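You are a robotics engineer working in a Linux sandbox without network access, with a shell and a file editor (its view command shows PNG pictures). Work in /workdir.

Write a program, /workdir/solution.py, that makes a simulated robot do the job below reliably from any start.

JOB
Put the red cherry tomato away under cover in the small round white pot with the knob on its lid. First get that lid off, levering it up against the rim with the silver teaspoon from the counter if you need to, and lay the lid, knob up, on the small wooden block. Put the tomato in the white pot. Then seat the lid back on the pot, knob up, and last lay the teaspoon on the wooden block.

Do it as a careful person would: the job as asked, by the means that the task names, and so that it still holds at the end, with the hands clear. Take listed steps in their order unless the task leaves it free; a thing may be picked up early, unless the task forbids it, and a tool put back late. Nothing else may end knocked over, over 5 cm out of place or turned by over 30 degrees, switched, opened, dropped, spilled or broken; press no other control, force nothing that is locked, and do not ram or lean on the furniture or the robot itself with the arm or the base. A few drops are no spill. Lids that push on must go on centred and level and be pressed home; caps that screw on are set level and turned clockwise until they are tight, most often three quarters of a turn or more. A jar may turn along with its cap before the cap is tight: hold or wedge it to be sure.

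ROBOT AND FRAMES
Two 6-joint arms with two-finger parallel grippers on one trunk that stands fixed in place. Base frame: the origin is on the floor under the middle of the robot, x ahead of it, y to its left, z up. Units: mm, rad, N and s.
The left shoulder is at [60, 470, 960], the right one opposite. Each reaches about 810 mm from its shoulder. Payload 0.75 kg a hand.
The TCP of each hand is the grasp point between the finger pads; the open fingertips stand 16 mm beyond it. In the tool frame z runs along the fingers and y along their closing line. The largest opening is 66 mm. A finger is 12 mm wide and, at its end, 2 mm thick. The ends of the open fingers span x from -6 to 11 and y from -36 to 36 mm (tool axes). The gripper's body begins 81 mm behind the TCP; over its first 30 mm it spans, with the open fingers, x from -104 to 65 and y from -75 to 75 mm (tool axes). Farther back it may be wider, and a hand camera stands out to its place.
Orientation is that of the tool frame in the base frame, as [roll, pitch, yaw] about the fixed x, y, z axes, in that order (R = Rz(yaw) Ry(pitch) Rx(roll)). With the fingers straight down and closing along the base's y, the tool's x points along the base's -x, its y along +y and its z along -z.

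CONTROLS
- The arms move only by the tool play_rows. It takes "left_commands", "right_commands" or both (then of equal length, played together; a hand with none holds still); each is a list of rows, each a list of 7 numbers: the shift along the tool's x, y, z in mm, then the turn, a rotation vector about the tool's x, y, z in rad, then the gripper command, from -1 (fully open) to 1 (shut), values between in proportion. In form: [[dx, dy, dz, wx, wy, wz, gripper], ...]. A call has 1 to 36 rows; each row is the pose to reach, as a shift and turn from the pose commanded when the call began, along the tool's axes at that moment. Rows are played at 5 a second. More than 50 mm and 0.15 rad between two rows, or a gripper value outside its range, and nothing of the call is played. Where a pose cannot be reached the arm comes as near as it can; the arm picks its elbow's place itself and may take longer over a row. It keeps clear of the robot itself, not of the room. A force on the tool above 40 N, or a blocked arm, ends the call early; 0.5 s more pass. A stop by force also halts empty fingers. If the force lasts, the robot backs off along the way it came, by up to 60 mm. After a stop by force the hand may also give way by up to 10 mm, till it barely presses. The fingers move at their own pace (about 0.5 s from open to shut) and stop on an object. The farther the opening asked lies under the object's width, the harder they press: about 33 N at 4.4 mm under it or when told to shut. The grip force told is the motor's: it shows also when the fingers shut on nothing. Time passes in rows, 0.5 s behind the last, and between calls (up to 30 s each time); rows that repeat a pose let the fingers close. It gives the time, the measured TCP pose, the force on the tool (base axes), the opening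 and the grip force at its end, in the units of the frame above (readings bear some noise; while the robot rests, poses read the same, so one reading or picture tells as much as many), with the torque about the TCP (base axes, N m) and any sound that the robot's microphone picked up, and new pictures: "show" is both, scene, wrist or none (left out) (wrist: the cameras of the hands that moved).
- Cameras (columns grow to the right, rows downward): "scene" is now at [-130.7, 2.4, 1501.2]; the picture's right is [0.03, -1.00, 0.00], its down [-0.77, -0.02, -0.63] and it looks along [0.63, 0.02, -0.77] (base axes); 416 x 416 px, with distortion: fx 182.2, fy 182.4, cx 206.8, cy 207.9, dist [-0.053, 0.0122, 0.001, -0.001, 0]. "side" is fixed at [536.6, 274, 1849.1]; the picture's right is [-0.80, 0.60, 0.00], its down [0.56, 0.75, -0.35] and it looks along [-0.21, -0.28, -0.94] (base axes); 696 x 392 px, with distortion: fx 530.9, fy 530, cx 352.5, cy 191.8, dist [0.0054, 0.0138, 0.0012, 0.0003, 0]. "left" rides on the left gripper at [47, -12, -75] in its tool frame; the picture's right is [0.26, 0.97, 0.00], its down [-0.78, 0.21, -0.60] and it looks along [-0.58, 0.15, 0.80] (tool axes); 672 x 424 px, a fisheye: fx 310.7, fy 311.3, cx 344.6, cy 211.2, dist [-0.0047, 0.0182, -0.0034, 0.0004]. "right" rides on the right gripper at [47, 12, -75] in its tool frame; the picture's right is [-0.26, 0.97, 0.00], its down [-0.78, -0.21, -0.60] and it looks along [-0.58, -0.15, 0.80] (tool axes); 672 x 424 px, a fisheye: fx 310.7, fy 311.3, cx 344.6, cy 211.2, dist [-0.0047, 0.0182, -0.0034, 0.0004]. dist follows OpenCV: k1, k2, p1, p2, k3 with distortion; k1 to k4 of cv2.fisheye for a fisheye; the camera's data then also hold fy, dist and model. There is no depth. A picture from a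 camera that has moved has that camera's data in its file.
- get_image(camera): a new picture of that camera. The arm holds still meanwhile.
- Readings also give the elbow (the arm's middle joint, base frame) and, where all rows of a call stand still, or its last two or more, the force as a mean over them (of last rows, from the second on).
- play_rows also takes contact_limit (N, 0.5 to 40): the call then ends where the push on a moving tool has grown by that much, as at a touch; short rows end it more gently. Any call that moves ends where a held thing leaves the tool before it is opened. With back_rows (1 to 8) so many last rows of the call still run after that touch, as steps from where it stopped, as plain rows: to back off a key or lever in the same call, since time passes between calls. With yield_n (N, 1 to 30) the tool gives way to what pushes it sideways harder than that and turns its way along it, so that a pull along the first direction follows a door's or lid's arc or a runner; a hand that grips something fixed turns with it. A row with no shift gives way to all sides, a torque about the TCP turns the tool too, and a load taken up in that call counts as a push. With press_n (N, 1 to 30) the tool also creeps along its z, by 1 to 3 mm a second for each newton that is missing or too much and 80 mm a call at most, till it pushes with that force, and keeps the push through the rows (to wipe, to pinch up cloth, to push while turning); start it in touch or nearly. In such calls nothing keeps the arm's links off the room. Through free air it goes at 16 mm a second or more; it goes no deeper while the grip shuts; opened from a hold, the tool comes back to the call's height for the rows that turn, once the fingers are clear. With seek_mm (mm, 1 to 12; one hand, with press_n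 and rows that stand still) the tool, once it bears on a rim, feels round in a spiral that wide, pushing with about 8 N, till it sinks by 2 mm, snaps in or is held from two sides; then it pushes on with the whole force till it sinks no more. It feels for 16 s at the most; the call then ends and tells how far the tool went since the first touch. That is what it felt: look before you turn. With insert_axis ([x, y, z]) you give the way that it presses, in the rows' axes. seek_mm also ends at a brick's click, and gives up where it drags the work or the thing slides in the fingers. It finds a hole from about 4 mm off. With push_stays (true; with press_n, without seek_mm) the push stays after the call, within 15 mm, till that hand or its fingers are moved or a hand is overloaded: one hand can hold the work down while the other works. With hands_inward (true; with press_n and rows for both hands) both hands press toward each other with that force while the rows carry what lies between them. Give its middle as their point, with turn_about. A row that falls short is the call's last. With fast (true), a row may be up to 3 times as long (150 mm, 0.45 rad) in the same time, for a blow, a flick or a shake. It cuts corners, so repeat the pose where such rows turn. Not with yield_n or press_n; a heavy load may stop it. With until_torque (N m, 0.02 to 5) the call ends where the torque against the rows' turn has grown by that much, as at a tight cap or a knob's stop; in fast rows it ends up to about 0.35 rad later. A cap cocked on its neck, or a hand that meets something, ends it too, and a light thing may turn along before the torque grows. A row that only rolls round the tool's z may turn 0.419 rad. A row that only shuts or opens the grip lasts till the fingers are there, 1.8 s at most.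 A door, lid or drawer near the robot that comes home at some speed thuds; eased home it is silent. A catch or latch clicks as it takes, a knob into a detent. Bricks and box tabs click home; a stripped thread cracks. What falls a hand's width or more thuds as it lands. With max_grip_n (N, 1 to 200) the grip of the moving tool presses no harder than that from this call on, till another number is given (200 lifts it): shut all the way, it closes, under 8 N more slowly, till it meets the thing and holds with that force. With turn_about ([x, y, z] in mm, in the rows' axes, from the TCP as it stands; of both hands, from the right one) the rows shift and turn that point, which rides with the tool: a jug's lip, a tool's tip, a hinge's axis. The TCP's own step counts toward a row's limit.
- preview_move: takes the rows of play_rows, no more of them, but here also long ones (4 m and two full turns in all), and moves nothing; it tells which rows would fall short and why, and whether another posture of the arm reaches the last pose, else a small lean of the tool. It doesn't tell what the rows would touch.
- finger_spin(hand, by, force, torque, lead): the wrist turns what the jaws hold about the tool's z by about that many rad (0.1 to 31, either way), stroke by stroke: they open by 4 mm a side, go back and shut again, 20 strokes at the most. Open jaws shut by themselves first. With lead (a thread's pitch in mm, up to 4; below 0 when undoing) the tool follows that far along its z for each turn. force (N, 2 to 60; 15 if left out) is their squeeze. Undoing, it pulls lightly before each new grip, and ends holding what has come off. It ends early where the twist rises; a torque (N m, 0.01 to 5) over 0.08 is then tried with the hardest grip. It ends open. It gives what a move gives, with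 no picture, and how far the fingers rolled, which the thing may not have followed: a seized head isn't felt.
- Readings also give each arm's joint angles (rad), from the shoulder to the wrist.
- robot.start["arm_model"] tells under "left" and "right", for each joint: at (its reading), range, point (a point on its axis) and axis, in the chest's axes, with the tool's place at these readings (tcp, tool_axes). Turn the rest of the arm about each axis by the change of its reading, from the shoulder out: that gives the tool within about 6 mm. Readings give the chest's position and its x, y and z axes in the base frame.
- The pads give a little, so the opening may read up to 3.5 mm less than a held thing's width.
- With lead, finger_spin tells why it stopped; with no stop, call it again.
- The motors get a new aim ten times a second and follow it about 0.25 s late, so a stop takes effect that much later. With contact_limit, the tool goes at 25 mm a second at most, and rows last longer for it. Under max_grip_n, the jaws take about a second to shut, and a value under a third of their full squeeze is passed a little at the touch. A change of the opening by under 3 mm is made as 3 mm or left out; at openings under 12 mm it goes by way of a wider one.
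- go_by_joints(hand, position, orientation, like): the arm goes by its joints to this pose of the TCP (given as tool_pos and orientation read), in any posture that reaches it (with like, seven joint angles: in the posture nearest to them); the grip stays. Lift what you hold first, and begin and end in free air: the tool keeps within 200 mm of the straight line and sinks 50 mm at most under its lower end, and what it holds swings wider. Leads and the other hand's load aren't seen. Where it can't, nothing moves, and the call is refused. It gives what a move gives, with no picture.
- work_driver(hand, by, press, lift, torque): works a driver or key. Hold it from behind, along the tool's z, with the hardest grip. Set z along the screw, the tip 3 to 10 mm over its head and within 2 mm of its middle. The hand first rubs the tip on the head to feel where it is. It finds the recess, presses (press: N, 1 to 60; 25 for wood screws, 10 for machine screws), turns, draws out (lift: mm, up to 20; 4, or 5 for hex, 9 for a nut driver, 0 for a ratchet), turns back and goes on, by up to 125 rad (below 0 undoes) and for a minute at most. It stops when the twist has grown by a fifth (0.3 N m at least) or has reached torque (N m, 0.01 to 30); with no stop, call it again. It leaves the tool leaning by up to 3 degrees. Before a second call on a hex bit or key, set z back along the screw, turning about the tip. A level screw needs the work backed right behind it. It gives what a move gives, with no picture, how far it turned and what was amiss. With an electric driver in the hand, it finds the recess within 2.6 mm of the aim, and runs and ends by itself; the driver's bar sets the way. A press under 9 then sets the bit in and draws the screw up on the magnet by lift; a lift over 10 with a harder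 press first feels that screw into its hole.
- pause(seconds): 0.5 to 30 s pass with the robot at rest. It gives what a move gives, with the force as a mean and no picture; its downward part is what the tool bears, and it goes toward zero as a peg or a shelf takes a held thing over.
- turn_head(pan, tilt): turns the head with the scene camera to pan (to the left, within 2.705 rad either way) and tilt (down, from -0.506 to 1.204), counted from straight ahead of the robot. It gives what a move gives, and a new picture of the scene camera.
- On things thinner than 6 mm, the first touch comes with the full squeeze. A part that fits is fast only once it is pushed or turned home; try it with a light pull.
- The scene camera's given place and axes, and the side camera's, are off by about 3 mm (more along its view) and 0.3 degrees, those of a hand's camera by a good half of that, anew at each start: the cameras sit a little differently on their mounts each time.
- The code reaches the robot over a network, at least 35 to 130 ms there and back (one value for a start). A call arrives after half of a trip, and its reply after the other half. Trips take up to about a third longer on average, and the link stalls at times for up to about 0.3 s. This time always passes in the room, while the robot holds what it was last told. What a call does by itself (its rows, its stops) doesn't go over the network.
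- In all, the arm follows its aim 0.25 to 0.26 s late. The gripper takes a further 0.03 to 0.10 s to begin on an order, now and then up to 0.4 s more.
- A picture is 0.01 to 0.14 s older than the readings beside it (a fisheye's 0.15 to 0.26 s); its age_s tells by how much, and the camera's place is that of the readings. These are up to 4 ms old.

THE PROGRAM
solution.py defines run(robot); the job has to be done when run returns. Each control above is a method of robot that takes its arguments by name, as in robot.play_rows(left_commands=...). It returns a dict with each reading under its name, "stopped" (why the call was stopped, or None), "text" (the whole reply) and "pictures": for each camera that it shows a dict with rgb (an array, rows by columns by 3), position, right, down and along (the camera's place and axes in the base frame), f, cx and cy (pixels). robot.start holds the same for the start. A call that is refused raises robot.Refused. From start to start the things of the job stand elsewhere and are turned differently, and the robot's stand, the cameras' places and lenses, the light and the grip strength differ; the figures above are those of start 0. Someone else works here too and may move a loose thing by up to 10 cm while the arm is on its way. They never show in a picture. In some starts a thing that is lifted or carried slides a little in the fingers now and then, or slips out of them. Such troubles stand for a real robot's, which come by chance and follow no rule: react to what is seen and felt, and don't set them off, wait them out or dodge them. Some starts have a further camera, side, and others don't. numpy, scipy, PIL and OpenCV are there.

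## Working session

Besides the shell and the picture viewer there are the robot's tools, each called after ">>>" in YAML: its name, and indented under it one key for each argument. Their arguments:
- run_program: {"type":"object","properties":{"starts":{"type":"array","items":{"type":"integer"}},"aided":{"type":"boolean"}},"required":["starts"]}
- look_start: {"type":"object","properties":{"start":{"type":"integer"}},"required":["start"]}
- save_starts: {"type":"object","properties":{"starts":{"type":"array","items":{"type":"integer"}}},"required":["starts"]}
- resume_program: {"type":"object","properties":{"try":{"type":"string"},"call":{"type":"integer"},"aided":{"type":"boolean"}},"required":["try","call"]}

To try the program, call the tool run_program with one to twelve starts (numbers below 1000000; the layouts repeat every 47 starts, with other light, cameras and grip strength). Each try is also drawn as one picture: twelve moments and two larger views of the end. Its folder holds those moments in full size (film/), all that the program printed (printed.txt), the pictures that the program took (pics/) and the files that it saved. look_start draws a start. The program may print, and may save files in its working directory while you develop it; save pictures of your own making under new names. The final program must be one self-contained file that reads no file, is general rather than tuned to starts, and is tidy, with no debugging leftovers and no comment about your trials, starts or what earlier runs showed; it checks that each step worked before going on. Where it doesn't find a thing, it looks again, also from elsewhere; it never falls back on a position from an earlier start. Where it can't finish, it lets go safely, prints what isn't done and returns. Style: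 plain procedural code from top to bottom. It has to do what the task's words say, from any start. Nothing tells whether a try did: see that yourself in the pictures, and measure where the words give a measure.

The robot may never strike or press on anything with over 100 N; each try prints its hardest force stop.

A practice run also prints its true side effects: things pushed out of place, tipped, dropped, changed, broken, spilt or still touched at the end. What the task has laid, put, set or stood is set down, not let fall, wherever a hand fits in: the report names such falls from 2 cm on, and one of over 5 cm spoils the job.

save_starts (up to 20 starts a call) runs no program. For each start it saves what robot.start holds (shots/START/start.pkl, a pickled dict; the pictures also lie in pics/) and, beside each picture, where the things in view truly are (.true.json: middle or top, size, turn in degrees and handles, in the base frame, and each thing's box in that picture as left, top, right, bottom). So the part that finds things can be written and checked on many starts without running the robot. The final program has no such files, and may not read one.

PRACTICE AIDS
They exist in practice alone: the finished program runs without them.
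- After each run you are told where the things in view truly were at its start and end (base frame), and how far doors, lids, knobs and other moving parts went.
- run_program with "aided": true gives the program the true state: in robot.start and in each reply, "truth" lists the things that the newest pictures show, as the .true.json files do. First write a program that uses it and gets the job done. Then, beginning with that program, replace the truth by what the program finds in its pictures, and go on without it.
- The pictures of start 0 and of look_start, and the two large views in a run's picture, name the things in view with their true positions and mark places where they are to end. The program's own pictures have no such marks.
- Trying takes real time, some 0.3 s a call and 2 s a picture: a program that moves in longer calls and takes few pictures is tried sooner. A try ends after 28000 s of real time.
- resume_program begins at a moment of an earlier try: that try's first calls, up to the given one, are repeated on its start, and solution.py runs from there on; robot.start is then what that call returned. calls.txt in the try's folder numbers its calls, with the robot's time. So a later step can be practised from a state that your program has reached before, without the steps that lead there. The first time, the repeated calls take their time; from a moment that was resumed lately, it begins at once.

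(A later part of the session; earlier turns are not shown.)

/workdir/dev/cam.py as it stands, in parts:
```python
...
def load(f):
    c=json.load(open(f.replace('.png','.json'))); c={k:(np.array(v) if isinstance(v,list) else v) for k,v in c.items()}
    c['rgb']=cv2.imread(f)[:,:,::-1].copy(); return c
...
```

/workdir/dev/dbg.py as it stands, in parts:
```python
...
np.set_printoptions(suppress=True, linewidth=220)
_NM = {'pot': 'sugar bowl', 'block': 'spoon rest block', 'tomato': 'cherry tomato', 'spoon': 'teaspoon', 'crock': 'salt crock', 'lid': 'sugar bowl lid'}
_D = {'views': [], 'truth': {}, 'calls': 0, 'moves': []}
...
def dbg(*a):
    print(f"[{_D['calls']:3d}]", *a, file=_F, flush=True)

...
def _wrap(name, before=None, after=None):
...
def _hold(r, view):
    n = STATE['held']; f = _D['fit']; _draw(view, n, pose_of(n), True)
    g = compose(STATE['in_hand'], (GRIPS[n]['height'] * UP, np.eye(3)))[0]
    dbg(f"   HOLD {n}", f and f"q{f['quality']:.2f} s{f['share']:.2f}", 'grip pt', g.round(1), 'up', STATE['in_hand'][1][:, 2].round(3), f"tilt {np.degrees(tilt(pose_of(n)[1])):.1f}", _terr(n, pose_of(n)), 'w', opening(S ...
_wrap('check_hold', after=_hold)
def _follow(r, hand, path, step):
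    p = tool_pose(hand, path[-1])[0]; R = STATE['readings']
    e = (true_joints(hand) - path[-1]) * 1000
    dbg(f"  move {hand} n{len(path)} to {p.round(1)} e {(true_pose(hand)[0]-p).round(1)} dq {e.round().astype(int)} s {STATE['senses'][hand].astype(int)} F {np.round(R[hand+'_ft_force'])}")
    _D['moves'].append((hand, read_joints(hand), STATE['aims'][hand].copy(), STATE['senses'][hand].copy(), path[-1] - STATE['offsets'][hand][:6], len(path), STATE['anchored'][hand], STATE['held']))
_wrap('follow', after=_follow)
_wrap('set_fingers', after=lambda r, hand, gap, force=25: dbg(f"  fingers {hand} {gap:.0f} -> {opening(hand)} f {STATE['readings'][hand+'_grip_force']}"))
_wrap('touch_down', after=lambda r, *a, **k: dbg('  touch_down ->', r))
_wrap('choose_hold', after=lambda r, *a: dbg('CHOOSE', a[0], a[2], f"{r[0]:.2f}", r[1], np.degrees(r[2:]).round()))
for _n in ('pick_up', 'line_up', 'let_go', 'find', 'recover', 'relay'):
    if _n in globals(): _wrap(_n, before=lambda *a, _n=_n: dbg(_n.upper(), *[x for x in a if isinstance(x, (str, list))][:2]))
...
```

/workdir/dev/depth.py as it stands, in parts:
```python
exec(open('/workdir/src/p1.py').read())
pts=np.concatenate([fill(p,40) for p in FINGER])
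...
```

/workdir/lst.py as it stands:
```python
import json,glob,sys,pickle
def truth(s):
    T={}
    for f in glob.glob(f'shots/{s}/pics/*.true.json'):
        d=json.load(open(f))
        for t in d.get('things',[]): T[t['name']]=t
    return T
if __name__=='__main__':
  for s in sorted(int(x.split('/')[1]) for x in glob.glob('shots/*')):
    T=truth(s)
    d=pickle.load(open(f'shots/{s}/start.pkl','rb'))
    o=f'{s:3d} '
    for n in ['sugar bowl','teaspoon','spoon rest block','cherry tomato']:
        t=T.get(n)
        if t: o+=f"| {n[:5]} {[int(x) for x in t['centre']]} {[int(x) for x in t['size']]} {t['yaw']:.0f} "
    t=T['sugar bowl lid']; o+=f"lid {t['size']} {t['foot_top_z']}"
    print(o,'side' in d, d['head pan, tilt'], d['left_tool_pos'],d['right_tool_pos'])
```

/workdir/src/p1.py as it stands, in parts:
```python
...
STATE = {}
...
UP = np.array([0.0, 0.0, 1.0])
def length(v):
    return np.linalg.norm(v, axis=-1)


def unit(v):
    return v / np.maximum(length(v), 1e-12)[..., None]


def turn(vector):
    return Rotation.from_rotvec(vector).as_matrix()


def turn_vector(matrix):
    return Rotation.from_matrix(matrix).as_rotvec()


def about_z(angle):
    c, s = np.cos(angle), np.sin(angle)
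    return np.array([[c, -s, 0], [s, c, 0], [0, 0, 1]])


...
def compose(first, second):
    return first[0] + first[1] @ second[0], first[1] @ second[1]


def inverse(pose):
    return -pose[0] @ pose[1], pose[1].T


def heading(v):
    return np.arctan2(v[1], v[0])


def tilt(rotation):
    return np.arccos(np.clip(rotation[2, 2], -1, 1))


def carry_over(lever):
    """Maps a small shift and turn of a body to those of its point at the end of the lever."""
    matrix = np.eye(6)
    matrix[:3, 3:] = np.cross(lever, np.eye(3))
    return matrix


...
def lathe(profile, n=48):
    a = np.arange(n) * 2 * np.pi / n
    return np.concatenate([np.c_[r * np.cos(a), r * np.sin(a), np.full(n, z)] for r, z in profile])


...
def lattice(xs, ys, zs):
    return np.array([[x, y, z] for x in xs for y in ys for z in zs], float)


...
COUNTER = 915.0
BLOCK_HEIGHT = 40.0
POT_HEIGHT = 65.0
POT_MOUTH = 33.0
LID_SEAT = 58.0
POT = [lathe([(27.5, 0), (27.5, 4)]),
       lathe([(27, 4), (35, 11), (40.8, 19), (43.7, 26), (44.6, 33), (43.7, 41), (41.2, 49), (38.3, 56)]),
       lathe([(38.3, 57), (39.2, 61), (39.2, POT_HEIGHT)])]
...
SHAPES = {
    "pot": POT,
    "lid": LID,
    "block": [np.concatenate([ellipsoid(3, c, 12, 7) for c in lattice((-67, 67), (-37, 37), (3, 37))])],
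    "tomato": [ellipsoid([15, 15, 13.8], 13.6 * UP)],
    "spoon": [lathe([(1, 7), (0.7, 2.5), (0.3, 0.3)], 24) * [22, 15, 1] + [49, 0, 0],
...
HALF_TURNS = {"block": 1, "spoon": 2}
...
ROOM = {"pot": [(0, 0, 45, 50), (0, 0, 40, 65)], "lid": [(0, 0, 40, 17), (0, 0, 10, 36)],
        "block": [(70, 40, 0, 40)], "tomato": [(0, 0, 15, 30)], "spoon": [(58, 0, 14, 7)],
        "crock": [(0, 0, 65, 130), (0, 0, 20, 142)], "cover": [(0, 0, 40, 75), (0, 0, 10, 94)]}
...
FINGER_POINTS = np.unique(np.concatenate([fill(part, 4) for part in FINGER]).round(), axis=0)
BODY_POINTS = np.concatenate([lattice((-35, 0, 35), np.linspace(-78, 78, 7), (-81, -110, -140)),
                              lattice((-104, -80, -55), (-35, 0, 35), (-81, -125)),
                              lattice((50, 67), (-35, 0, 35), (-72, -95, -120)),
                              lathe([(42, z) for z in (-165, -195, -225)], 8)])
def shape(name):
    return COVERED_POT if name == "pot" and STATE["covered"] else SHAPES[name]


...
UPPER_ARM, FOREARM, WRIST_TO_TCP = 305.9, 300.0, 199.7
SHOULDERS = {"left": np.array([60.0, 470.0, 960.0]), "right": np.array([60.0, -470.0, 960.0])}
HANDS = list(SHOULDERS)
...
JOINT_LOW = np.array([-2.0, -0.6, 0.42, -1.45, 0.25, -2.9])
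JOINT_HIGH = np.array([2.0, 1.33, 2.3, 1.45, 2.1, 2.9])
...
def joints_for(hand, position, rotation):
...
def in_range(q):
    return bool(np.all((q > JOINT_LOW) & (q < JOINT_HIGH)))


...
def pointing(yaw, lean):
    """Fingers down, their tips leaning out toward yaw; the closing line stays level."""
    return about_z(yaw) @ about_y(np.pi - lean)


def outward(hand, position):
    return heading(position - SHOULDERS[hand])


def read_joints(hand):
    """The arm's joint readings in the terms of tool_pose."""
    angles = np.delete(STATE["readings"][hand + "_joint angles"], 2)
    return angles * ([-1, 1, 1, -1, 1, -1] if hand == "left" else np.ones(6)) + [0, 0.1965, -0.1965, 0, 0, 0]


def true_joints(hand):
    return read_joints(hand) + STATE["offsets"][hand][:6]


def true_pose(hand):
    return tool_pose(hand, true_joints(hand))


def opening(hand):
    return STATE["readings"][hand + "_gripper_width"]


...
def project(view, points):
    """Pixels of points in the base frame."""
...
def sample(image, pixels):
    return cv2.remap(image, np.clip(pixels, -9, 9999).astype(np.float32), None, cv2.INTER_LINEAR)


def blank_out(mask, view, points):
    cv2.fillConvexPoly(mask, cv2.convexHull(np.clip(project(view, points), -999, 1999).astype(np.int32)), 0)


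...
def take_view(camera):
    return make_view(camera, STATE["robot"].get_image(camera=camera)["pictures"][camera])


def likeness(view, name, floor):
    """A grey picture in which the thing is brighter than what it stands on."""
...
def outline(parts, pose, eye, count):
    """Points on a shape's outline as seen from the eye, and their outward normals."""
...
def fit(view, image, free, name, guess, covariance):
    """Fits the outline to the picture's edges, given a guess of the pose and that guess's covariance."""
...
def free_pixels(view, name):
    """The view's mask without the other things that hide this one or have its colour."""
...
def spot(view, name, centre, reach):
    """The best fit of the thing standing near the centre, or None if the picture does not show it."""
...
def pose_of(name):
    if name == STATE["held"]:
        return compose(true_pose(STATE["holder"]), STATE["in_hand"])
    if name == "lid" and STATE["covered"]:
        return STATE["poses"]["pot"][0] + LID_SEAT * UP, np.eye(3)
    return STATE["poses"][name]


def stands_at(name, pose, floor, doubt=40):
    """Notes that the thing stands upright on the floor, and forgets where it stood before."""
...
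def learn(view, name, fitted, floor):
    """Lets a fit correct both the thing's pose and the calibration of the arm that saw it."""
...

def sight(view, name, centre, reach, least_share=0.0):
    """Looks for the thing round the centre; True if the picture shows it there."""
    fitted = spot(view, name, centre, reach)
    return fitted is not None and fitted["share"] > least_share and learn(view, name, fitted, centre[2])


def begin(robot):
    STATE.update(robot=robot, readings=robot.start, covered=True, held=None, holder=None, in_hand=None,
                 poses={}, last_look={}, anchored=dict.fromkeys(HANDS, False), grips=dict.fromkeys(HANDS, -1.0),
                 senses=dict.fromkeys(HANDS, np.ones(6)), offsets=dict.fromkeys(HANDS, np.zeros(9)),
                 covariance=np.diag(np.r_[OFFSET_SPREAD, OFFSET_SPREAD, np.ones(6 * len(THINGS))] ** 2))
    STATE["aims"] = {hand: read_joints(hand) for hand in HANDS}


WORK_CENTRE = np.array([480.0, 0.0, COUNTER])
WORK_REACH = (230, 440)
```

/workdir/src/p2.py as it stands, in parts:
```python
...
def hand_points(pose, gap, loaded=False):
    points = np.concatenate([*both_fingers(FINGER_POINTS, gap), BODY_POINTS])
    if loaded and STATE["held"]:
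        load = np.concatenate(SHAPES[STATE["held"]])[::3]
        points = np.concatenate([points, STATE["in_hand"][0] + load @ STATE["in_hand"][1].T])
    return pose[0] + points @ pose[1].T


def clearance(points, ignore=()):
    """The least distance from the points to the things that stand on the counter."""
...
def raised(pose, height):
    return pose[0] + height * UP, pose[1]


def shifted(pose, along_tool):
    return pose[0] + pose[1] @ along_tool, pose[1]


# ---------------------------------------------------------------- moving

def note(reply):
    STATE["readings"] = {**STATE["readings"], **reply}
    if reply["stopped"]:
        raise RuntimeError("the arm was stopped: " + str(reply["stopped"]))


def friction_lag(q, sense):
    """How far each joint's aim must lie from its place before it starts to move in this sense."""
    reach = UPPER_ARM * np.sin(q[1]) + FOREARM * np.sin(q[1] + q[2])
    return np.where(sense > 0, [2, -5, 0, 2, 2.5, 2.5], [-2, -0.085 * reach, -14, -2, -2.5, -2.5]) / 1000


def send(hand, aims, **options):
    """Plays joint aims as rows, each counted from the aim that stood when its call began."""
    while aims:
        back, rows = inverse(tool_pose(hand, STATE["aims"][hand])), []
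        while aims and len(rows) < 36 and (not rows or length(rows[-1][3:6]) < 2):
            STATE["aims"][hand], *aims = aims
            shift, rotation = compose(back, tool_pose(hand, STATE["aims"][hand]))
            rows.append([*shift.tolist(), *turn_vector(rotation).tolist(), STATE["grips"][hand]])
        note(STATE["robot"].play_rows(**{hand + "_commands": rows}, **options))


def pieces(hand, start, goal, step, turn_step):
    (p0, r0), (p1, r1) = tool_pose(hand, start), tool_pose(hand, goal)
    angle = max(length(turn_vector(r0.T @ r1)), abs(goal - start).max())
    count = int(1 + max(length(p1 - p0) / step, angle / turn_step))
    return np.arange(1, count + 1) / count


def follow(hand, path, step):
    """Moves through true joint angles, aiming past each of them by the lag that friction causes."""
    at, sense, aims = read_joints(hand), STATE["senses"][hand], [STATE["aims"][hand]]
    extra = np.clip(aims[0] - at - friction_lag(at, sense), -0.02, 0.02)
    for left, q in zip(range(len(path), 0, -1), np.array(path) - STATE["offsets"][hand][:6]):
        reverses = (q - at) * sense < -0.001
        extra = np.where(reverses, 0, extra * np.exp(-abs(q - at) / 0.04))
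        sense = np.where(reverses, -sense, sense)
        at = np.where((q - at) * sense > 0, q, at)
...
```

```bash
cd /workdir; python3 - <<'EOF'
from lst import truth
print([round(truth(s)['sugar bowl']['yaw'],1) for s in range(20)], [truth(s)['salt crock']['yaw'] for s in range(20) if 'salt crock' in truth(s)])
s=open('/workdir/src/p2.py').read()
a=s.index('# ---------------------------------------------------------------- moving')
s=s[:a]+'''# ---------------------------------------------------------------- moving

def note(hand, reply):
    STATE["readings"] = {**STATE["readings"], **reply}
    if reply["stopped"]:
        STATE["aims"][hand] = read_joints(hand)
        raise RuntimeError(f"the {hand} arm was stopped: {reply['stopped']}")


def send(hand, aims, **options):
    """Plays joint aims as rows, each counted from the aim that stood when its call began."""
    while aims:
        back, rows = inverse(tool_pose(hand, STATE["aims"][hand])), []
        while aims and len(rows) < 36 and (not rows or length(rows[-1][3:6]) < 2):
            aim, *aims = aims
            shift, rotation = compose(back, tool_pose(hand, aim))
            rows.append([*shift.tolist(), *turn_vector(rotation).tolist(), STATE["grips"][hand]])
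        reply = STATE["robot"].play_rows(**{hand + "_commands": rows}, **options)
        STATE["aims"][hand] = aim
        note(hand, reply)


def anchor(hand, position, rotation):
    """Goes by joints to a pose as it is read, after which the arm's aim is known exactly."""
    orientation = Rotation.from_matrix(rotation).as_euler("xyz")
    reply = STATE["robot"].go_by_joints(hand=hand, position=position.tolist(), orientation=orientation.tolist())
    STATE["aims"][hand] = joints_for(hand, position, rotation)
    note(hand, reply)


def friction_lag(q, sense):
    """How far each joint's aim must lie from its place before it moves in this sense."""
    reach = UPPER_ARM * np.sin(q[1]) + FOREARM * np.sin(q[1] + q[2])
    return np.where(sense > 0, [2, -5, 0, 2, 2, 2], [-2, -0.09 * reach - 1, -13, -2, -4, -2]) / 1000


def pieces(hand, start, goal, step, turn_step):
    (p0, r0), (p1, r1) = tool_pose(hand, start), tool_pose(hand, goal)
    angle = max(length(turn_vector(r0.T @ r1)), abs(goal - start).max())
    count = int(1 + max(length(p1 - p0) / step, angle / turn_step))
    return np.arange(1, count + 1) / count


def follow(hand, path, step):
    """Moves through true joint angles, aiming past each by the friction's lag, and eases to a halt."""
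    at, sense, aims = read_joints(hand), STATE["senses"][hand], [STATE["aims"][hand]]
    for to_go, q in zip(range(len(path), 0, -1), np.array(path) - STATE["offsets"][hand][:6]):
        sense = np.where((q - at) * sense < -0.002, -sense, sense)
        at = np.where((q - at) * sense > 0, q, at)
        last, aim = aims[-1], q + friction_lag(q, sense)
        pace = min(1.5 * step, 6 * to_go ** 2)
        aims += [last + share * (aim - last) for share in pieces(hand, last, aim, pace, min(pace / 200, 0.11))]
    STATE["senses"][hand] = sense
    send(hand, aims[1:] + aims[-1:] * 2)


def nearest_joints(hand, pose):
    return np.clip(joints_for(hand, *pose), JOINT_LOW - 0.05, JOINT_HIGH + 0.05)


def line(hand, corners, step):
    """Joint angles that take the TCP straight from corner to corner, as far as the arm's reach allows."""
    path, start = [], true_joints(hand)
    for goal in [nearest_joints(hand, corner) for corner in corners]:
        p0, p1 = tool_pose(hand, start)[0], tool_pose(hand, goal)[0]
        path += [nearest_joints(hand, (p0 + share * (p1 - p0), tool_pose(hand, start + share * (goal - start))[1]))
                 for share in pieces(hand, start, goal, step, 0.09)]
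        start = goal
    return path


def go(hand, *corners):
    follow(hand, line(hand, corners, 6), 6)


def travel(hand, pose):
    """Moves to the pose through free air, no higher than it takes to clear everything on the way."""
    ends = [true_pose(hand), tool_pose(hand, nearest_joints(hand, pose))]

    def room(at):
        points = hand_points(at, opening(hand), loaded=True)
        return min(clearance(points), points[:, 2].min() - COUNTER)

    at_ends = [room(end) - 2 for end in ends]
    for height in (0, *(max(end[0][2] for end in ends) + np.arange(0, 200, 15))):
        path = line(hand, [raised(end, height - end[0][2]) for end in ends if end[0][2] < height] + ends[1:], 25)
        if all(room(at) > min(18, *(least + 0.3 * length(at[0] - end[0]) for least, end in zip(at_ends, ends)))
               for at in (tool_pose(hand, q) for q in path)):
            break
    follow(hand, path, 25)


def park(hand):
    """Takes the hand aside, clear of the things and of the head camera's view."""
    pose = np.array([290.0, 0.96 * SHOULDERS[hand][1], 1155.0]), pointing(0, 0)
    if length(true_pose(hand)[0] - pose[0]) > 50:
        if true_pose(hand)[0][2] < 1140:
            travel(hand, pose)
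        anchor(hand, *pose)


def set_fingers(hand, gap, force=25):
    STATE["grips"][hand] = float(np.clip(1 - gap / 33, -1, 1))
    send(hand, [STATE["aims"][hand]] * (4 if gap else 8), max_grip_n=force)


def touch_down(hand, pose, beyond):
    """Lowers the hand to the pose and aims on below it, so that the soft arm rests there lightly."""
    go(hand, raised(pose, 12), raised(pose, -beyond))


def feel_around(hand, pose):
    """Circles the fingertips ever wider round the pose, by the wrist alone."""
    wrist = shifted(pose, [0, 0, -WRIST_TO_TCP])
    swings = [0.0006 * k * np.array([np.cos(0.8 * k), np.sin(0.8 * k), 0]) for k in (*range(32), 0)]
    follow(hand, [nearest_joints(hand, compose(wrist, (turn(swing) @ (WRIST_TO_TCP * UP), turn(swing))))
                  for swing in swings], 6)
'''
open('/workdir/src/p2.py','w').write(s)
s=open('/workdir/src/p1.py').read()
s=s.replace('''poses={}, last_look={}, anchored=dict.fromkeys(HANDS, False), grips''','''poses={}, last_look={}, grips''').replace("POT_MOUTH = 33.0","POT_MOUTH = 34.5")
a=s.index('def sight(view'); b=s.index('def begin(robot)')
s=s[:a]+s[b:]
open('/workdir/src/p1.py','w').write(s)
EOF
cat > src/p3.py <<'EOF'


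# ---------------------------------------------------------------- looking for things

def sight(view, name):
    """True if the picture shows the thing near its known place."""
    centre = pose_of(name)[0]
    fitted = spot(view, name, centre, (20, 20))
    return fitted is not None and learn(view, name, fitted, centre[2])


def seek(view, name, centre, reach):
    """True if the picture shows the thing on the counter within reach of the centre, or on the block."""
    places = [(np.r_[centre[:2], COUNTER], reach)]
    if name in GRIPS and "block" in STATE["poses"]:
        places.insert(0, (raised(pose_of("block"), BLOCK_HEIGHT)[0], (60, 60)))
    found = []
    for middle, around in places:
        fitted = spot(view, name, middle, around)
        if fitted and fitted["share"] > 0.45 and fitted["quality"] > 0.62:
            if middle[2] == COUNTER or over_block(fitted["pose"][0], 0):
                found.append((fitted, middle[2]))
    found.sort(key=lambda item: -item[0]["quality"] - 0.1 * (item[1] > COUNTER))
    return any(learn(view, name, *item) for item in found)


def over_block(point, margin):
    origin, rotation = pose_of("block")
    return bool(np.all(abs((point - origin) @ rotation)[:2] < np.array(ROOM["block"][0][:2]) - margin))


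def views_around():
    """Pictures of the work place, from one viewpoint after another."""
    for hand in HANDS:
        park(hand)
    yield take_view("scene")
    for hand in HANDS:
        for swing in (0.3, 0.75, 1.1):
            yaw = -np.sign(SHOULDERS[hand][1]) * swing
            travel(hand, (SHOULDERS[hand] + about_z(yaw) @ [400, 0, 170], pointing(yaw, 0)))
            yield take_view(hand)
        park(hand)


def find(names):
    """Searches the whole work place for the things; gives those that it could not find."""
    for name in names:
        STATE["poses"].pop(name, None)
    for view in views_around():
        names = [name for name in names if not seek(view, name, WORK_CENTRE, WORK_REACH)]
        if not names:
            break
    return names


def look(hand, name):
    """Updates all that the hand's camera shows; gives how far the named thing is from where it was."""
    name = "pot" if name == "lid" and STATE["covered"] else name
    before = pose_of(name)
    view = take_view(hand)
    if STATE["held"]:
        check_hold(view)
    for thing in sorted(set(STATE["poses"]) - {"crock"}, key=lambda thing: (thing != name, thing)):
        origin, share = pose_of(thing)[0], share_in_view(view, thing)
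        if not sight(view, thing) and (thing == name or share > 0.6):
            if not seek(view, thing, origin, (130, 130)) and thing == name and share > 0.4:
                if find([name]):
                    raise RuntimeError(f"cannot find the {name}")
                return np.inf
    after = pose_of(name)
    return length(after[0] - before[0]) + (50 * length(after[1][:, 0] - before[1][:, 0]) if name in HALF_TURNS else 0)


def share_in_view(view, name):
    points = outline(shape(name), pose_of(name), view["eye"], 60)[0]
    return sample(free_pixels(view, name), project(view, points)[None]).mean()


def check_hold(view):
    """Makes sure that the thing is still in the fingers, and measures how it sits there."""
    name, hand = STATE["held"], STATE["holder"]
    if opening(hand) < GRIPS[name]["widths"][0]:
        raise RuntimeError(f"the {name} has slipped out of the fingers")
    guess, (position, rotation) = pose_of(name), view["tool"]
    play = carry_over(guess[0] - position - rotation @ pad_point(name)) @ np.kron(np.eye(2), rotation)
    covariance = play @ np.diag(GRIPS[name]["play"]) ** 2 @ play.T
    fitted = fit(view, likeness(view, name, COUNTER), free_pixels(view, name), name, guess, covariance)
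    if fitted and fitted["quality"] > 0.55:
        STATE["in_hand"] = compose(inverse(view["tool"]), fitted["pose"])


def tomato_in_pot():
    """Looks down into the open pot with the left hand's camera."""
    hand, mouth = "left", raised(pose_of("pot"), POT_HEIGHT)[0]
    park("right")
    set_fingers(hand, 66)
    options = []
    for lean, roll, slant in np.radians(lattice(range(0, 50, 10), (0, 45, -45, 90, -90), (0, 8, 16, 24, 32))):
        rotation = pointing(outward(hand, mouth), lean) @ about_z(roll)
        ray = pointing(outward(hand, mouth), slant)[:, 2]
        ray = unit(ray - 0.4 * rotation[:, 0] * abs(np.sin(roll)))
        pose = (mouth - 165 * ray - rotation @ [47, 0, -75], rotation)
        if ray @ rotation @ [-0.59, 0, 0.81] > 0.85:
            options.append((strain(hand, pose, "tomato", ()) + 4 * (1 + ray[2]) * 4, pose))
    travel(hand, min(options, key=lambda option: option[0])[1])
    view = take_view(hand)
    sight(view, "pot") or seek(view, "pot", mouth, (130, 130))
    inside = np.ones_like(view["free"])
    blank_out(inside, view, pose_of("pot")[0] + lathe([(POT_MOUTH, POT_HEIGHT)]))
    red, green, blue = view["colour"][(inside == 0) & (view["free"] > 0)].T
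    return np.sum(red > 1.6 * np.maximum(green, blue) + 10) > 150


# ---------------------------------------------------------------- choosing how to hold a thing

# For each thing: the grip's height over its foot and depth along the fingers, the gap of the open
# fingers, the squeeze, the openings that mean a hold, and how it may shift and turn between the pads.
GRIPS = {
    "lid": {"height": 31.5, "depth": 9, "gap": 48, "force": 25, "widths": (14, 23),
            "play": (3, 1.5, 3, 0.08, 0.15, 0.08)},
    "tomato": {"height": 13.6, "depth": 10, "gap": 52, "force": 4, "widths": (22, 35),
               "play": (4, 1.5, 4, 0.01, 0.01, 0.01)},
    "spoon": {"height": 2, "depth": 17, "gap": 30, "force": 25, "widths": (2.5, 15),
              "play": (4, 1.5, 3, 0.08, 0.12, 0.08)},
}
STOPOVER_COST = 10


def pad_point(name):
    return np.array([2.0, 0.0, GRIPS[name]["depth"]])


def hold_pose(name, pose, hand, swing, lean):
    """The tool's pose that holds the thing; the spoon is pinched with the fingertips on its floor."""
    rotation = pointing(swing + (heading(pose[1][:, 0]) if name == "spoon" else outward(hand, pose[0])), lean)
    position = pose[0] + GRIPS[name]["height"] * UP - rotation @ pad_point(name)
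    if name == "spoon":
        position[2] = pose[0][2] - (FINGER_POINTS @ rotation[2]).min()
    return position, rotation


def strain(hand, pose, name, ignore):
    """How awkward the pose is for the arm; infinite where it is out of reach or touches something."""
    q = joints_for(hand, *pose)
    if not in_range(q):
        return np.inf
    room = clearance(np.concatenate([hand_points(shifted(pose, [0, 0, -back]), GRIPS[name]["gap"])
                                     for back in (0, 30)]), ignore)
    if room < 4 or pose[0][2] + (BODY_POINTS @ pose[1][2]).min() < COUNTER + 8:
        return np.inf
    return (np.pi - tilt(pose[1]) + 0.15 * abs(q[3]) + 0.1 * abs(q[5])
            + 3 * max(0, 0.8 - q[2]) + 0.05 * max(0, 20 - room))


def easiest(hand, poses, name, ignore):
    return min(((strain(hand, pose, name, ignore), pose) for pose in poses), key=lambda option: option[0])


def goal_poses(name, goal, hand, in_hand):
    """The tool's poses that bring the held thing to its goal: onto the block, or onto or into the pot."""
    origin, rotation = pose_of(goal)
    if name == "tomato":
        # The fingers go as far into the pot's mouth as they fit, which is less the more they lean.
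        yaw, leans = outward(hand, origin), np.radians(np.arange(0, 61, 3))
        return [(origin + about_z(yaw) @ [2 + 7 * np.sin(lean), 0, POT_HEIGHT]
                 + pointing(yaw, lean) @ [-2, 0, 46 * np.cos(lean) - 26], pointing(yaw, lean)) for lean in leans]
    place = origin + (BLOCK_HEIGHT if goal == "block" else LID_SEAT) * UP
    yaws = np.arange(0, 360, 15)
    if name == "spoon":
        yaws = np.degrees(heading(rotation[:, 0])) + np.array([-18, -9, 0, 9, 18, 162, 171, 180, 189, 198])
    return [compose((place, about_z(yaw)), inverse(in_hand)) for yaw in np.radians(yaws)]


def choose_hold(name, pose, goal):
    """The easiest hold as (cost, hand, swing, lean), if possible one that also reaches the goal."""
    swings = (0, 180) if name == "spoon" else (0, 20, -20, 40, -40, 65, -65, 90, -90)
    leans = np.arange(-35 if name == "spoon" else 0, 51, 5)
    ignore = [name]
    if pose[0][2] > COUNTER + 20:
        ignore.append("pot" if STATE["covered"] and name == "lid" else "block")
    holds = [(hand, swing, lean) for hand in HANDS for swing in np.radians(swings) for lean in np.radians(leans)]
    costs = [strain(hold[0], hold_pose(name, pose, *hold), name, ignore) for hold in holds]
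    best = (np.inf, *holds[0])
    for cost, (hand, swing, lean) in sorted(zip(costs, holds)):
        if cost < best[0]:
            in_hand = compose(inverse(hold_pose(name, pose, hand, swing, lean)), pose)
            onward = easiest(hand, goal_poses(name, goal, hand, in_hand), name, (name, goal))[0]
            best = min(best, (cost + min(onward, STOPOVER_COST + 2 * max(0, 0.35 - lean)), hand, swing, lean))
    return best


def stopover(name, goal):
    """The tool's pose that rests the held thing on a free spot from where a new hold reaches the goal."""
    hand, points = STATE["holder"], np.concatenate(SHAPES[name])[::3]
    options = []
    for place in lattice(STATE["front"] + np.arange(40, 220, 20), np.arange(-120, 260, 20), [COUNTER]):
        poses = [(place, about_z(yaw)) for yaw in np.radians(np.arange(0, 360, 15))]
        tools = [(pose, compose(pose, inverse(STATE["in_hand"]))) for pose in poses]
        fitting = [(strain(hand, tool, name, ()), pose, tool) for pose, tool in tools
                   if in_range(joints_for(hand, *tool)) and clearance(place + points @ pose[1].T) > 25
                   and place[0] + (points @ pose[1][0]).min() > STATE["front"] + 10]
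        options += sorted(fitting, key=lambda option: option[0])[:6 if name == "spoon" else 1]
    options = [option for option in options if option[0] < np.inf]
    options.sort(key=lambda option: option[0] + length(option[1][0] - SHOULDERS["left"]) / 150)
    if not options:
        raise RuntimeError(f"there is no free spot for the {name}")
    return min(options[:30], key=lambda option: option[0] + choose_hold(name, option[1], goal)[0])[2]


# ---------------------------------------------------------------- picking up and putting down

def approach(name, goal):
    """Brings an open hand close over the thing, looking on the way; gives the hold."""
    for _ in range(5):
        cost, *hold = choose_hold(name, pose_of(name), goal)
        if cost == np.inf:
            raise RuntimeError(f"no hand can reach the {name}")
        hand = hold[0]
        park("right" if hand == "left" else "left")
        set_fingers(hand, GRIPS[name]["gap"])
        travel(hand, shifted(hold_pose(name, pose_of(name), *hold), [37, 0, -100]))
        if look(hand, name) < 25:
            travel(hand, shifted(hold_pose(name, pose_of(name), *hold), [0, 0, -35]))
            if look(hand, name) < 8:
                return hold
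    raise RuntimeError(f"the {name} does not stay in its place")


def pick_up(name, goal):
    grip, hold = GRIPS[name], approach(name, goal)
    hand, pose = hold[0], pose_of(name)
    grasp = hold_pose(name, pose, *hold)
    if name == "spoon":
        touch_down(hand, grasp, 4)
    else:
        go(hand, grasp)
        miss = grasp[0] - true_pose(hand)[0]
        if length(miss) > 2.5:
            go(hand, (grasp[0] + miss / 2, grasp[1]))
    set_fingers(hand, 0, grip["force"])
    if not grip["widths"][0] < opening(hand) < grip["widths"][1]:
        raise RuntimeError(f"the fingers have missed the {name}")
    origin, rotation = compose(inverse(true_pose(hand)), pose)
    origin[1] = -grip["height"] * rotation[1, 2]
    STATE.update(held=name, holder=hand, in_hand=(origin, rotation), covered=STATE["covered"] and name != "lid")
    STATE["poses"].pop(name, None)
    go(hand, raised(true_pose(hand), 25))
    check_hold(take_view(hand))


def over(pose):
    """Where the hand waits just before it brings its load to the pose."""
    return raised(shifted(pose, [0, 0, -35]) if STATE["held"] == "tomato" else pose, 22)


def line_up(name, goal):
    """Looks at the goal from beside it and from over it; gives the tool's pose there, or None if out of reach."""
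    hand = STATE["holder"]

    def target():
        cost, pose = easiest(hand, goal_poses(name, goal, hand, STATE["in_hand"]), name, (goal,))
        return pose if cost < np.inf else None

    for _ in range(5):
        if target() is None:
            return None
        position, rotation = target()
        beside = [position + about_z(heading(-rotation[:, 0])) @ [-45, side, 35] for side in (-125, 125)]
        travel(hand, (min(beside, key=lambda spot: length(spot - true_pose(hand)[0])), rotation))
        if look(hand, goal) < 30 and target() is not None:
            travel(hand, over(target()))
            if look(hand, goal) < 8:
                return target()
    raise RuntimeError(f"the {goal} does not stay in its place")


def set_down(pose, floor):
    """Rests the held thing on the floor, lets go of it and looks at it."""
    name, hand = STATE["held"], STATE["holder"]
    touch_down(hand, pose, 4)
    stands_at(name, pose_of(name), floor)
    set_fingers(hand, GRIPS[name]["gap"])
    STATE["held"] = None
    go(hand, shifted(true_pose(hand), [0, 0, -25]))
    travel(hand, shifted(true_pose(hand), [25, 0, -60]))
    look(hand, name)


def bring(name, goal):
    """Takes the thing over its goal, changing holds on the counter if need be; gives the tool's pose at the goal."""
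    for _ in range(4):
        if not STATE["held"]:
            if name not in STATE["poses"] and not (name == "lid" and STATE["covered"]) and find([name]):
                raise RuntimeError(f"cannot find the {name}")
            pick_up(name, goal)
        pose = line_up(name, goal)
        if pose is not None:
            return pose
        pose = stopover(name, goal)
        travel(STATE["holder"], raised(pose, 22))
        set_down(pose, COUNTER)
    raise RuntimeError(f"no hand can bring the {name} to the {goal}")


def may_have_shifted(name):
    stands_at(name, pose_of(name), COUNTER, doubt=6)


# ---------------------------------------------------------------- the steps of the job

def lay_on_block(name):
    set_down(bring(name, "block"), COUNTER + BLOCK_HEIGHT)
    origin = pose_of(name)[0]
    if origin[2] < COUNTER + 20 or not over_block(origin, 25):
        raise RuntimeError(f"the {name} does not lie well on the block")


def put_in_pot(name):
    may_have_shifted("pot")
    pose = bring(name, "pot")
    hand, way_out = STATE["holder"], over(pose)
    go(hand, pose)
    set_fingers(hand, opening(hand) + 7)
    STATE["held"] = None
    go(hand, way_out)
    may_have_shifted("pot")
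    if not tomato_in_pot():
        raise RuntimeError("the tomato is not to be seen in the pot")


def seat_on_pot(name):
    pose = bring(name, "pot")
    hand = STATE["holder"]

    def seated():
        check_hold(take_view(hand))
        origin, rotation = pose_of(name)
        return abs(origin[2] - COUNTER - LID_SEAT) < 2.5 and tilt(rotation) < 0.045

    touch_down(hand, pose, 4)
    if not seated():
        feel_around(hand, pose)
        go(hand, raised(pose, -5))
        if not seated():
            may_have_shifted("pot")
            raise RuntimeError("the lid has not gone into the pot's mouth")
    set_fingers(hand, GRIPS[name]["gap"])
    STATE.update(held=None, covered=True)
    may_have_shifted("pot")
    go(hand, shifted(true_pose(hand), [0, 0, -25]))
    travel(hand, shifted(true_pose(hand), [37, 0, -75]))
    look(hand, "pot")


def recover():
    """Lifts the hands off whatever they touch, and notes a thing that is no longer held."""
    name = STATE["held"]
    if name and opening(STATE["holder"]) < GRIPS[name]["widths"][0]:
        STATE["held"] = None
    for hand in HANDS:
        if true_pose(hand)[0][2] < 1120:
            if not STATE["held"] and STATE["grips"][hand] == 1:
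                set_fingers(hand, opening(hand) + 20)
            go(hand, raised(true_pose(hand), 35))
            anchor(hand, *tool_pose(hand, read_joints(hand)))


STEPS = [(lay_on_block, "lid", "laying the lid on the block"),
         (put_in_pot, "tomato", "putting the tomato in the pot"),
         (seat_on_pot, "lid", "seating the lid on the pot"),
         (lay_on_block, "spoon", "laying the teaspoon on the block")]


def run(robot):
    begin(robot)
    find(["pot", "block", "tomato", "crock", "spoon"])
    STATE["front"] = min((pose[0] + np.concatenate(shape(name)) @ pose[1].T)[:, 0].min()
                         for name, pose in STATE["poses"].items())
    for step, name, words in STEPS:
        for _ in range(4):
            try:
                step(name)
                break
            except (RuntimeError, robot.Refused) as trouble:
                print(f"{words}: {trouble}")
                recover()
        else:
            print("not done:", words)
            break
    for hand in HANDS:
        park(hand)
EOF
python3 - <<'EOF'
s=open('/workdir/dev/dbg.py').read()
s=s.replace("STATE['anchored'][hand]","True").replace("_wrap('touch_down', after=lambda r, *a, **k: dbg('  touch_down ->', r))","_wrap('tomato_in_pot', after=lambda r: dbg('IN POT', r))\n_wrap('stopover', after=lambda r, *a: dbg('STOPOVER', r[0].round()))")
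s=s.replace("('pick_up', 'line_up', 'let_go', 'find', 'recover', 'relay')","('pick_up', 'line_up', 'set_down', 'find', 'recover', 'feel_around', 'touch_down', 'seat_on_pot', 'put_in_pot')")
s=s.replace('''f"tilt {np.degrees(tilt(pose_of(n)[1])):.1f}",''','''f"tilt {np.degrees(tilt(pose_of(n)[1])):.1f}", 'at', pose_of(n)[0].round(1),''')
s+='''
_print = print
def print(*a, **k):
    _print(*a, **k)
    if not k: dbg('PRINT', *a)
'''
open('/workdir/dev/dbg.py','w').write(s)
EOF
cat > dev/feas.py <<'EOF'
import sys,time,pickle; sys.path.insert(0,'/workdir/dev'); sys.path.insert(0,'/workdir')
for p in ('p1','p2','p3'): exec(open(f'/workdir/src/{p}.py').read())
from lst import truth
import types
np.set_printoptions(suppress=True,linewidth=200)
NM={'pot':'sugar bowl','block':'spoon rest block','tomato':'cherry tomato','spoon':'teaspoon','crock':'salt crock'}
for s in range(20):
    d=pickle.load(open(f'/workdir/shots/{s}/start.pkl','rb'));T=truth(s)
    begin(types.SimpleNamespace(start=d))
    for n in NM:
        if NM[n] in T: t=T[NM[n]]; stands_at(n,(np.array(t['centre']),about_z(np.radians(t['yaw']))),COUNTER)
    STATE["front"] = min((pose[0] + np.concatenate(shape(name)) @ pose[1].T)[:, 0].min() for name, pose in STATE["poses"].items())
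    o=f"{s:2d} front {STATE['front']:.0f}"; t0=time.time()
    for name,goal in (('lid','block'),('tomato','pot'),('lid','pot'),('spoon','block')):
        o+=f' | {name}'
        for hop in range(3):
            pose=pose_of(name); c,*hold=choose_hold(name,pose,goal)
            o+=f" {hold[0][0]}{np.degrees(hold[1:]).round().astype(int)}{c:.1f}"
            if c==np.inf: break
            STATE.update(held=name,holder=hold[0],in_hand=compose(inverse(hold_pose(name,pose,*hold)),pose),covered=STATE['covered'] and name!='lid'); STATE['poses'].pop(name,None)
            if c<STOPOVER_COST:
                tool=easiest(hold[0],goal_poses(name,goal,hold[0],STATE['in_hand']),name,(goal,))[1]
                if name=='tomato': o+=f" lean {180-np.degrees(tilt(tool[1])):.0f}"
                elif goal=='pot': STATE['covered']=True
                else: stands_at(name,compose(tool,STATE['in_hand']),955)
                STATE['held']=None; break
            try: tool=stopover(name,goal)
            except RuntimeError as e: o+=str(e); break
            p=compose(tool,STATE['in_hand']); stands_at(name,p,COUNTER); STATE['held']=None
            o+=f" ->{p[0][:2].round()}@{np.degrees(heading(p[1][:,0])):.0f}"
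    print(o,round(time.time()-t0,1),flush=True)
EOF
python3 dev/feas.py
```

```text
[-90.0, -90.0, -90.0, -90.0, -90.0, -90.0, -90.0, -90.0, -90.0, -90.0, -90.0, -90.0, -90.0, -90.0, -90.0, -90.0, -90.0, -90.0, -90.0, -90.0] [-90.0, -90.0, -90.0]
 0 front 367 | lid l[ 0 30]1.1 | tomato r[ 0 35]1.4 lean 45 | lid l[ 0 30]1.1 | spoon l[180 -15]2.6 0.8
 1 front 377 | lid l[ 0 40]1.4 | tomato r[0 0]1.0 lean 54 | lid l[ 0 40]1.4 | spoon r[ 0 20]10.4 ->[417.   0.]@90 l[180  20]1.0 1.8
 2 front 288 | lid l[ 0 20]0.8 | tomato r[0 0]0.7 lean 36 | lid l[ 0 20]0.8 | spoon l[0 5]0.2 0.7
 3 front 360 | lid l[ 0 30]1.1 | tomato r[0 0]0.9 lean 48 | lid l[ 0 30]1.1 | spoon r[180  20]10.5 ->[400.   0.]@-75 l[ 0 15]1.1 2.0
 4 front 386 | lid l[ 0 20]0.7 | tomato r[0 0]1.1 lean 60 | lid l[ 0 20]0.7 | spoon l[0 0]1.2 0.6
 5 front 356 | lid l[ 0 15]0.5 | tomato r[0 0]1.0 lean 57 | lid l[ 0 15]0.5 | spoon l[180   0]1.0 0.6
 6 front 424 | lid l[ 0 35]1.3 | tomato r[ 0 20]1.8 lean 60 | lid l[ 0 35]1.2 | spoon r[ 0 30]10.7 ->[464. -80.]@105 l[180  35]2.5 1.3
 7 front 298 | lid l[ 0 15]0.5 | tomato r[0 0]0.6 lean 36 | lid l[ 0 15]0.5 | spoon l[180  40]2.0 0.8
 8 front 385 | lid l[ 0 20]0.7 | tomato r[0 0]1.0 lean 60 | lid l[ 0 20]0.7 | spoon l[ 0 10]0.8 0.6
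 9 front 368 | lid l[ 0 25]0.9 | tomato r[0 0]1.0 lean 54 | lid l[ 0 25]0.9 | spoon l[180  50]3.0 0.7
10 front 428 | lid l[ 0 50]2.0 | tomato r[ 0 20]1.3 lean 54 | lid l[ 0 50]2.0 | spoon r[180  20]10.5 ->[468. -60.]@-75 l[ 0 40]2.3 1.2
11 front 343 | lid l[ 0 10]0.5 | tomato r[ 0 10]1.1 lean 54 | lid l[ 0 10]0.5 | spoon l[ 0 20]1.1 0.6
12 front 323 | lid l[0 5]0.2 | tomato l[ 0 45]0.9 lean 0 | lid l[0 5]0.2 | spoon r[180  20]10.4 ->[363.  40.]@-90 l[0 0]0.3 1.6
13 front 357 | lid l[ 0 15]0.5 | tomato r[ 0 20]1.3 lean 57 | lid l[ 0 15]0.5 | spoon l[ 0 20]1.1 0.5
14 front 363 | lid l[ 0 15]0.5 | tomato r[0 0]1.7 lean 60 | lid l[ 0 15]0.5 | spoon l[0 0]0.1 0.5
15 front 310 | lid l[0 5]0.2 | tomato l[ 0 30]0.5 lean 0 | lid l[0 5]0.2 | spoon l[0 0]0.1 0.4
16 front 376 | lid l[ 0 25]0.9 | tomato r[0 0]0.9 lean 54 | lid l[ 0 25]0.9 | spoon l[180  40]2.7 0.6
17 front 284 | lid l[ 0 20]0.7 | tomato r[0 0]0.7 lean 42 | lid l[ 0 20]0.7 | spoon l[  0 -25]2.0 0.8
18 front 305 | lid l[ 0 10]0.5 | tomato r[0 0]0.9 lean 51 | lid l[ 0 10]0.5 | spoon l[180   0]0.1 0.5
19 front 300 | lid l[0 5]0.2 | tomato l[ 0 45]0.9 lean 0 | lid l[0 5]0.2 | spoon r[180  20]10.5 ->[340.  40.]@-105 l[0 0]0.1 1.7
```

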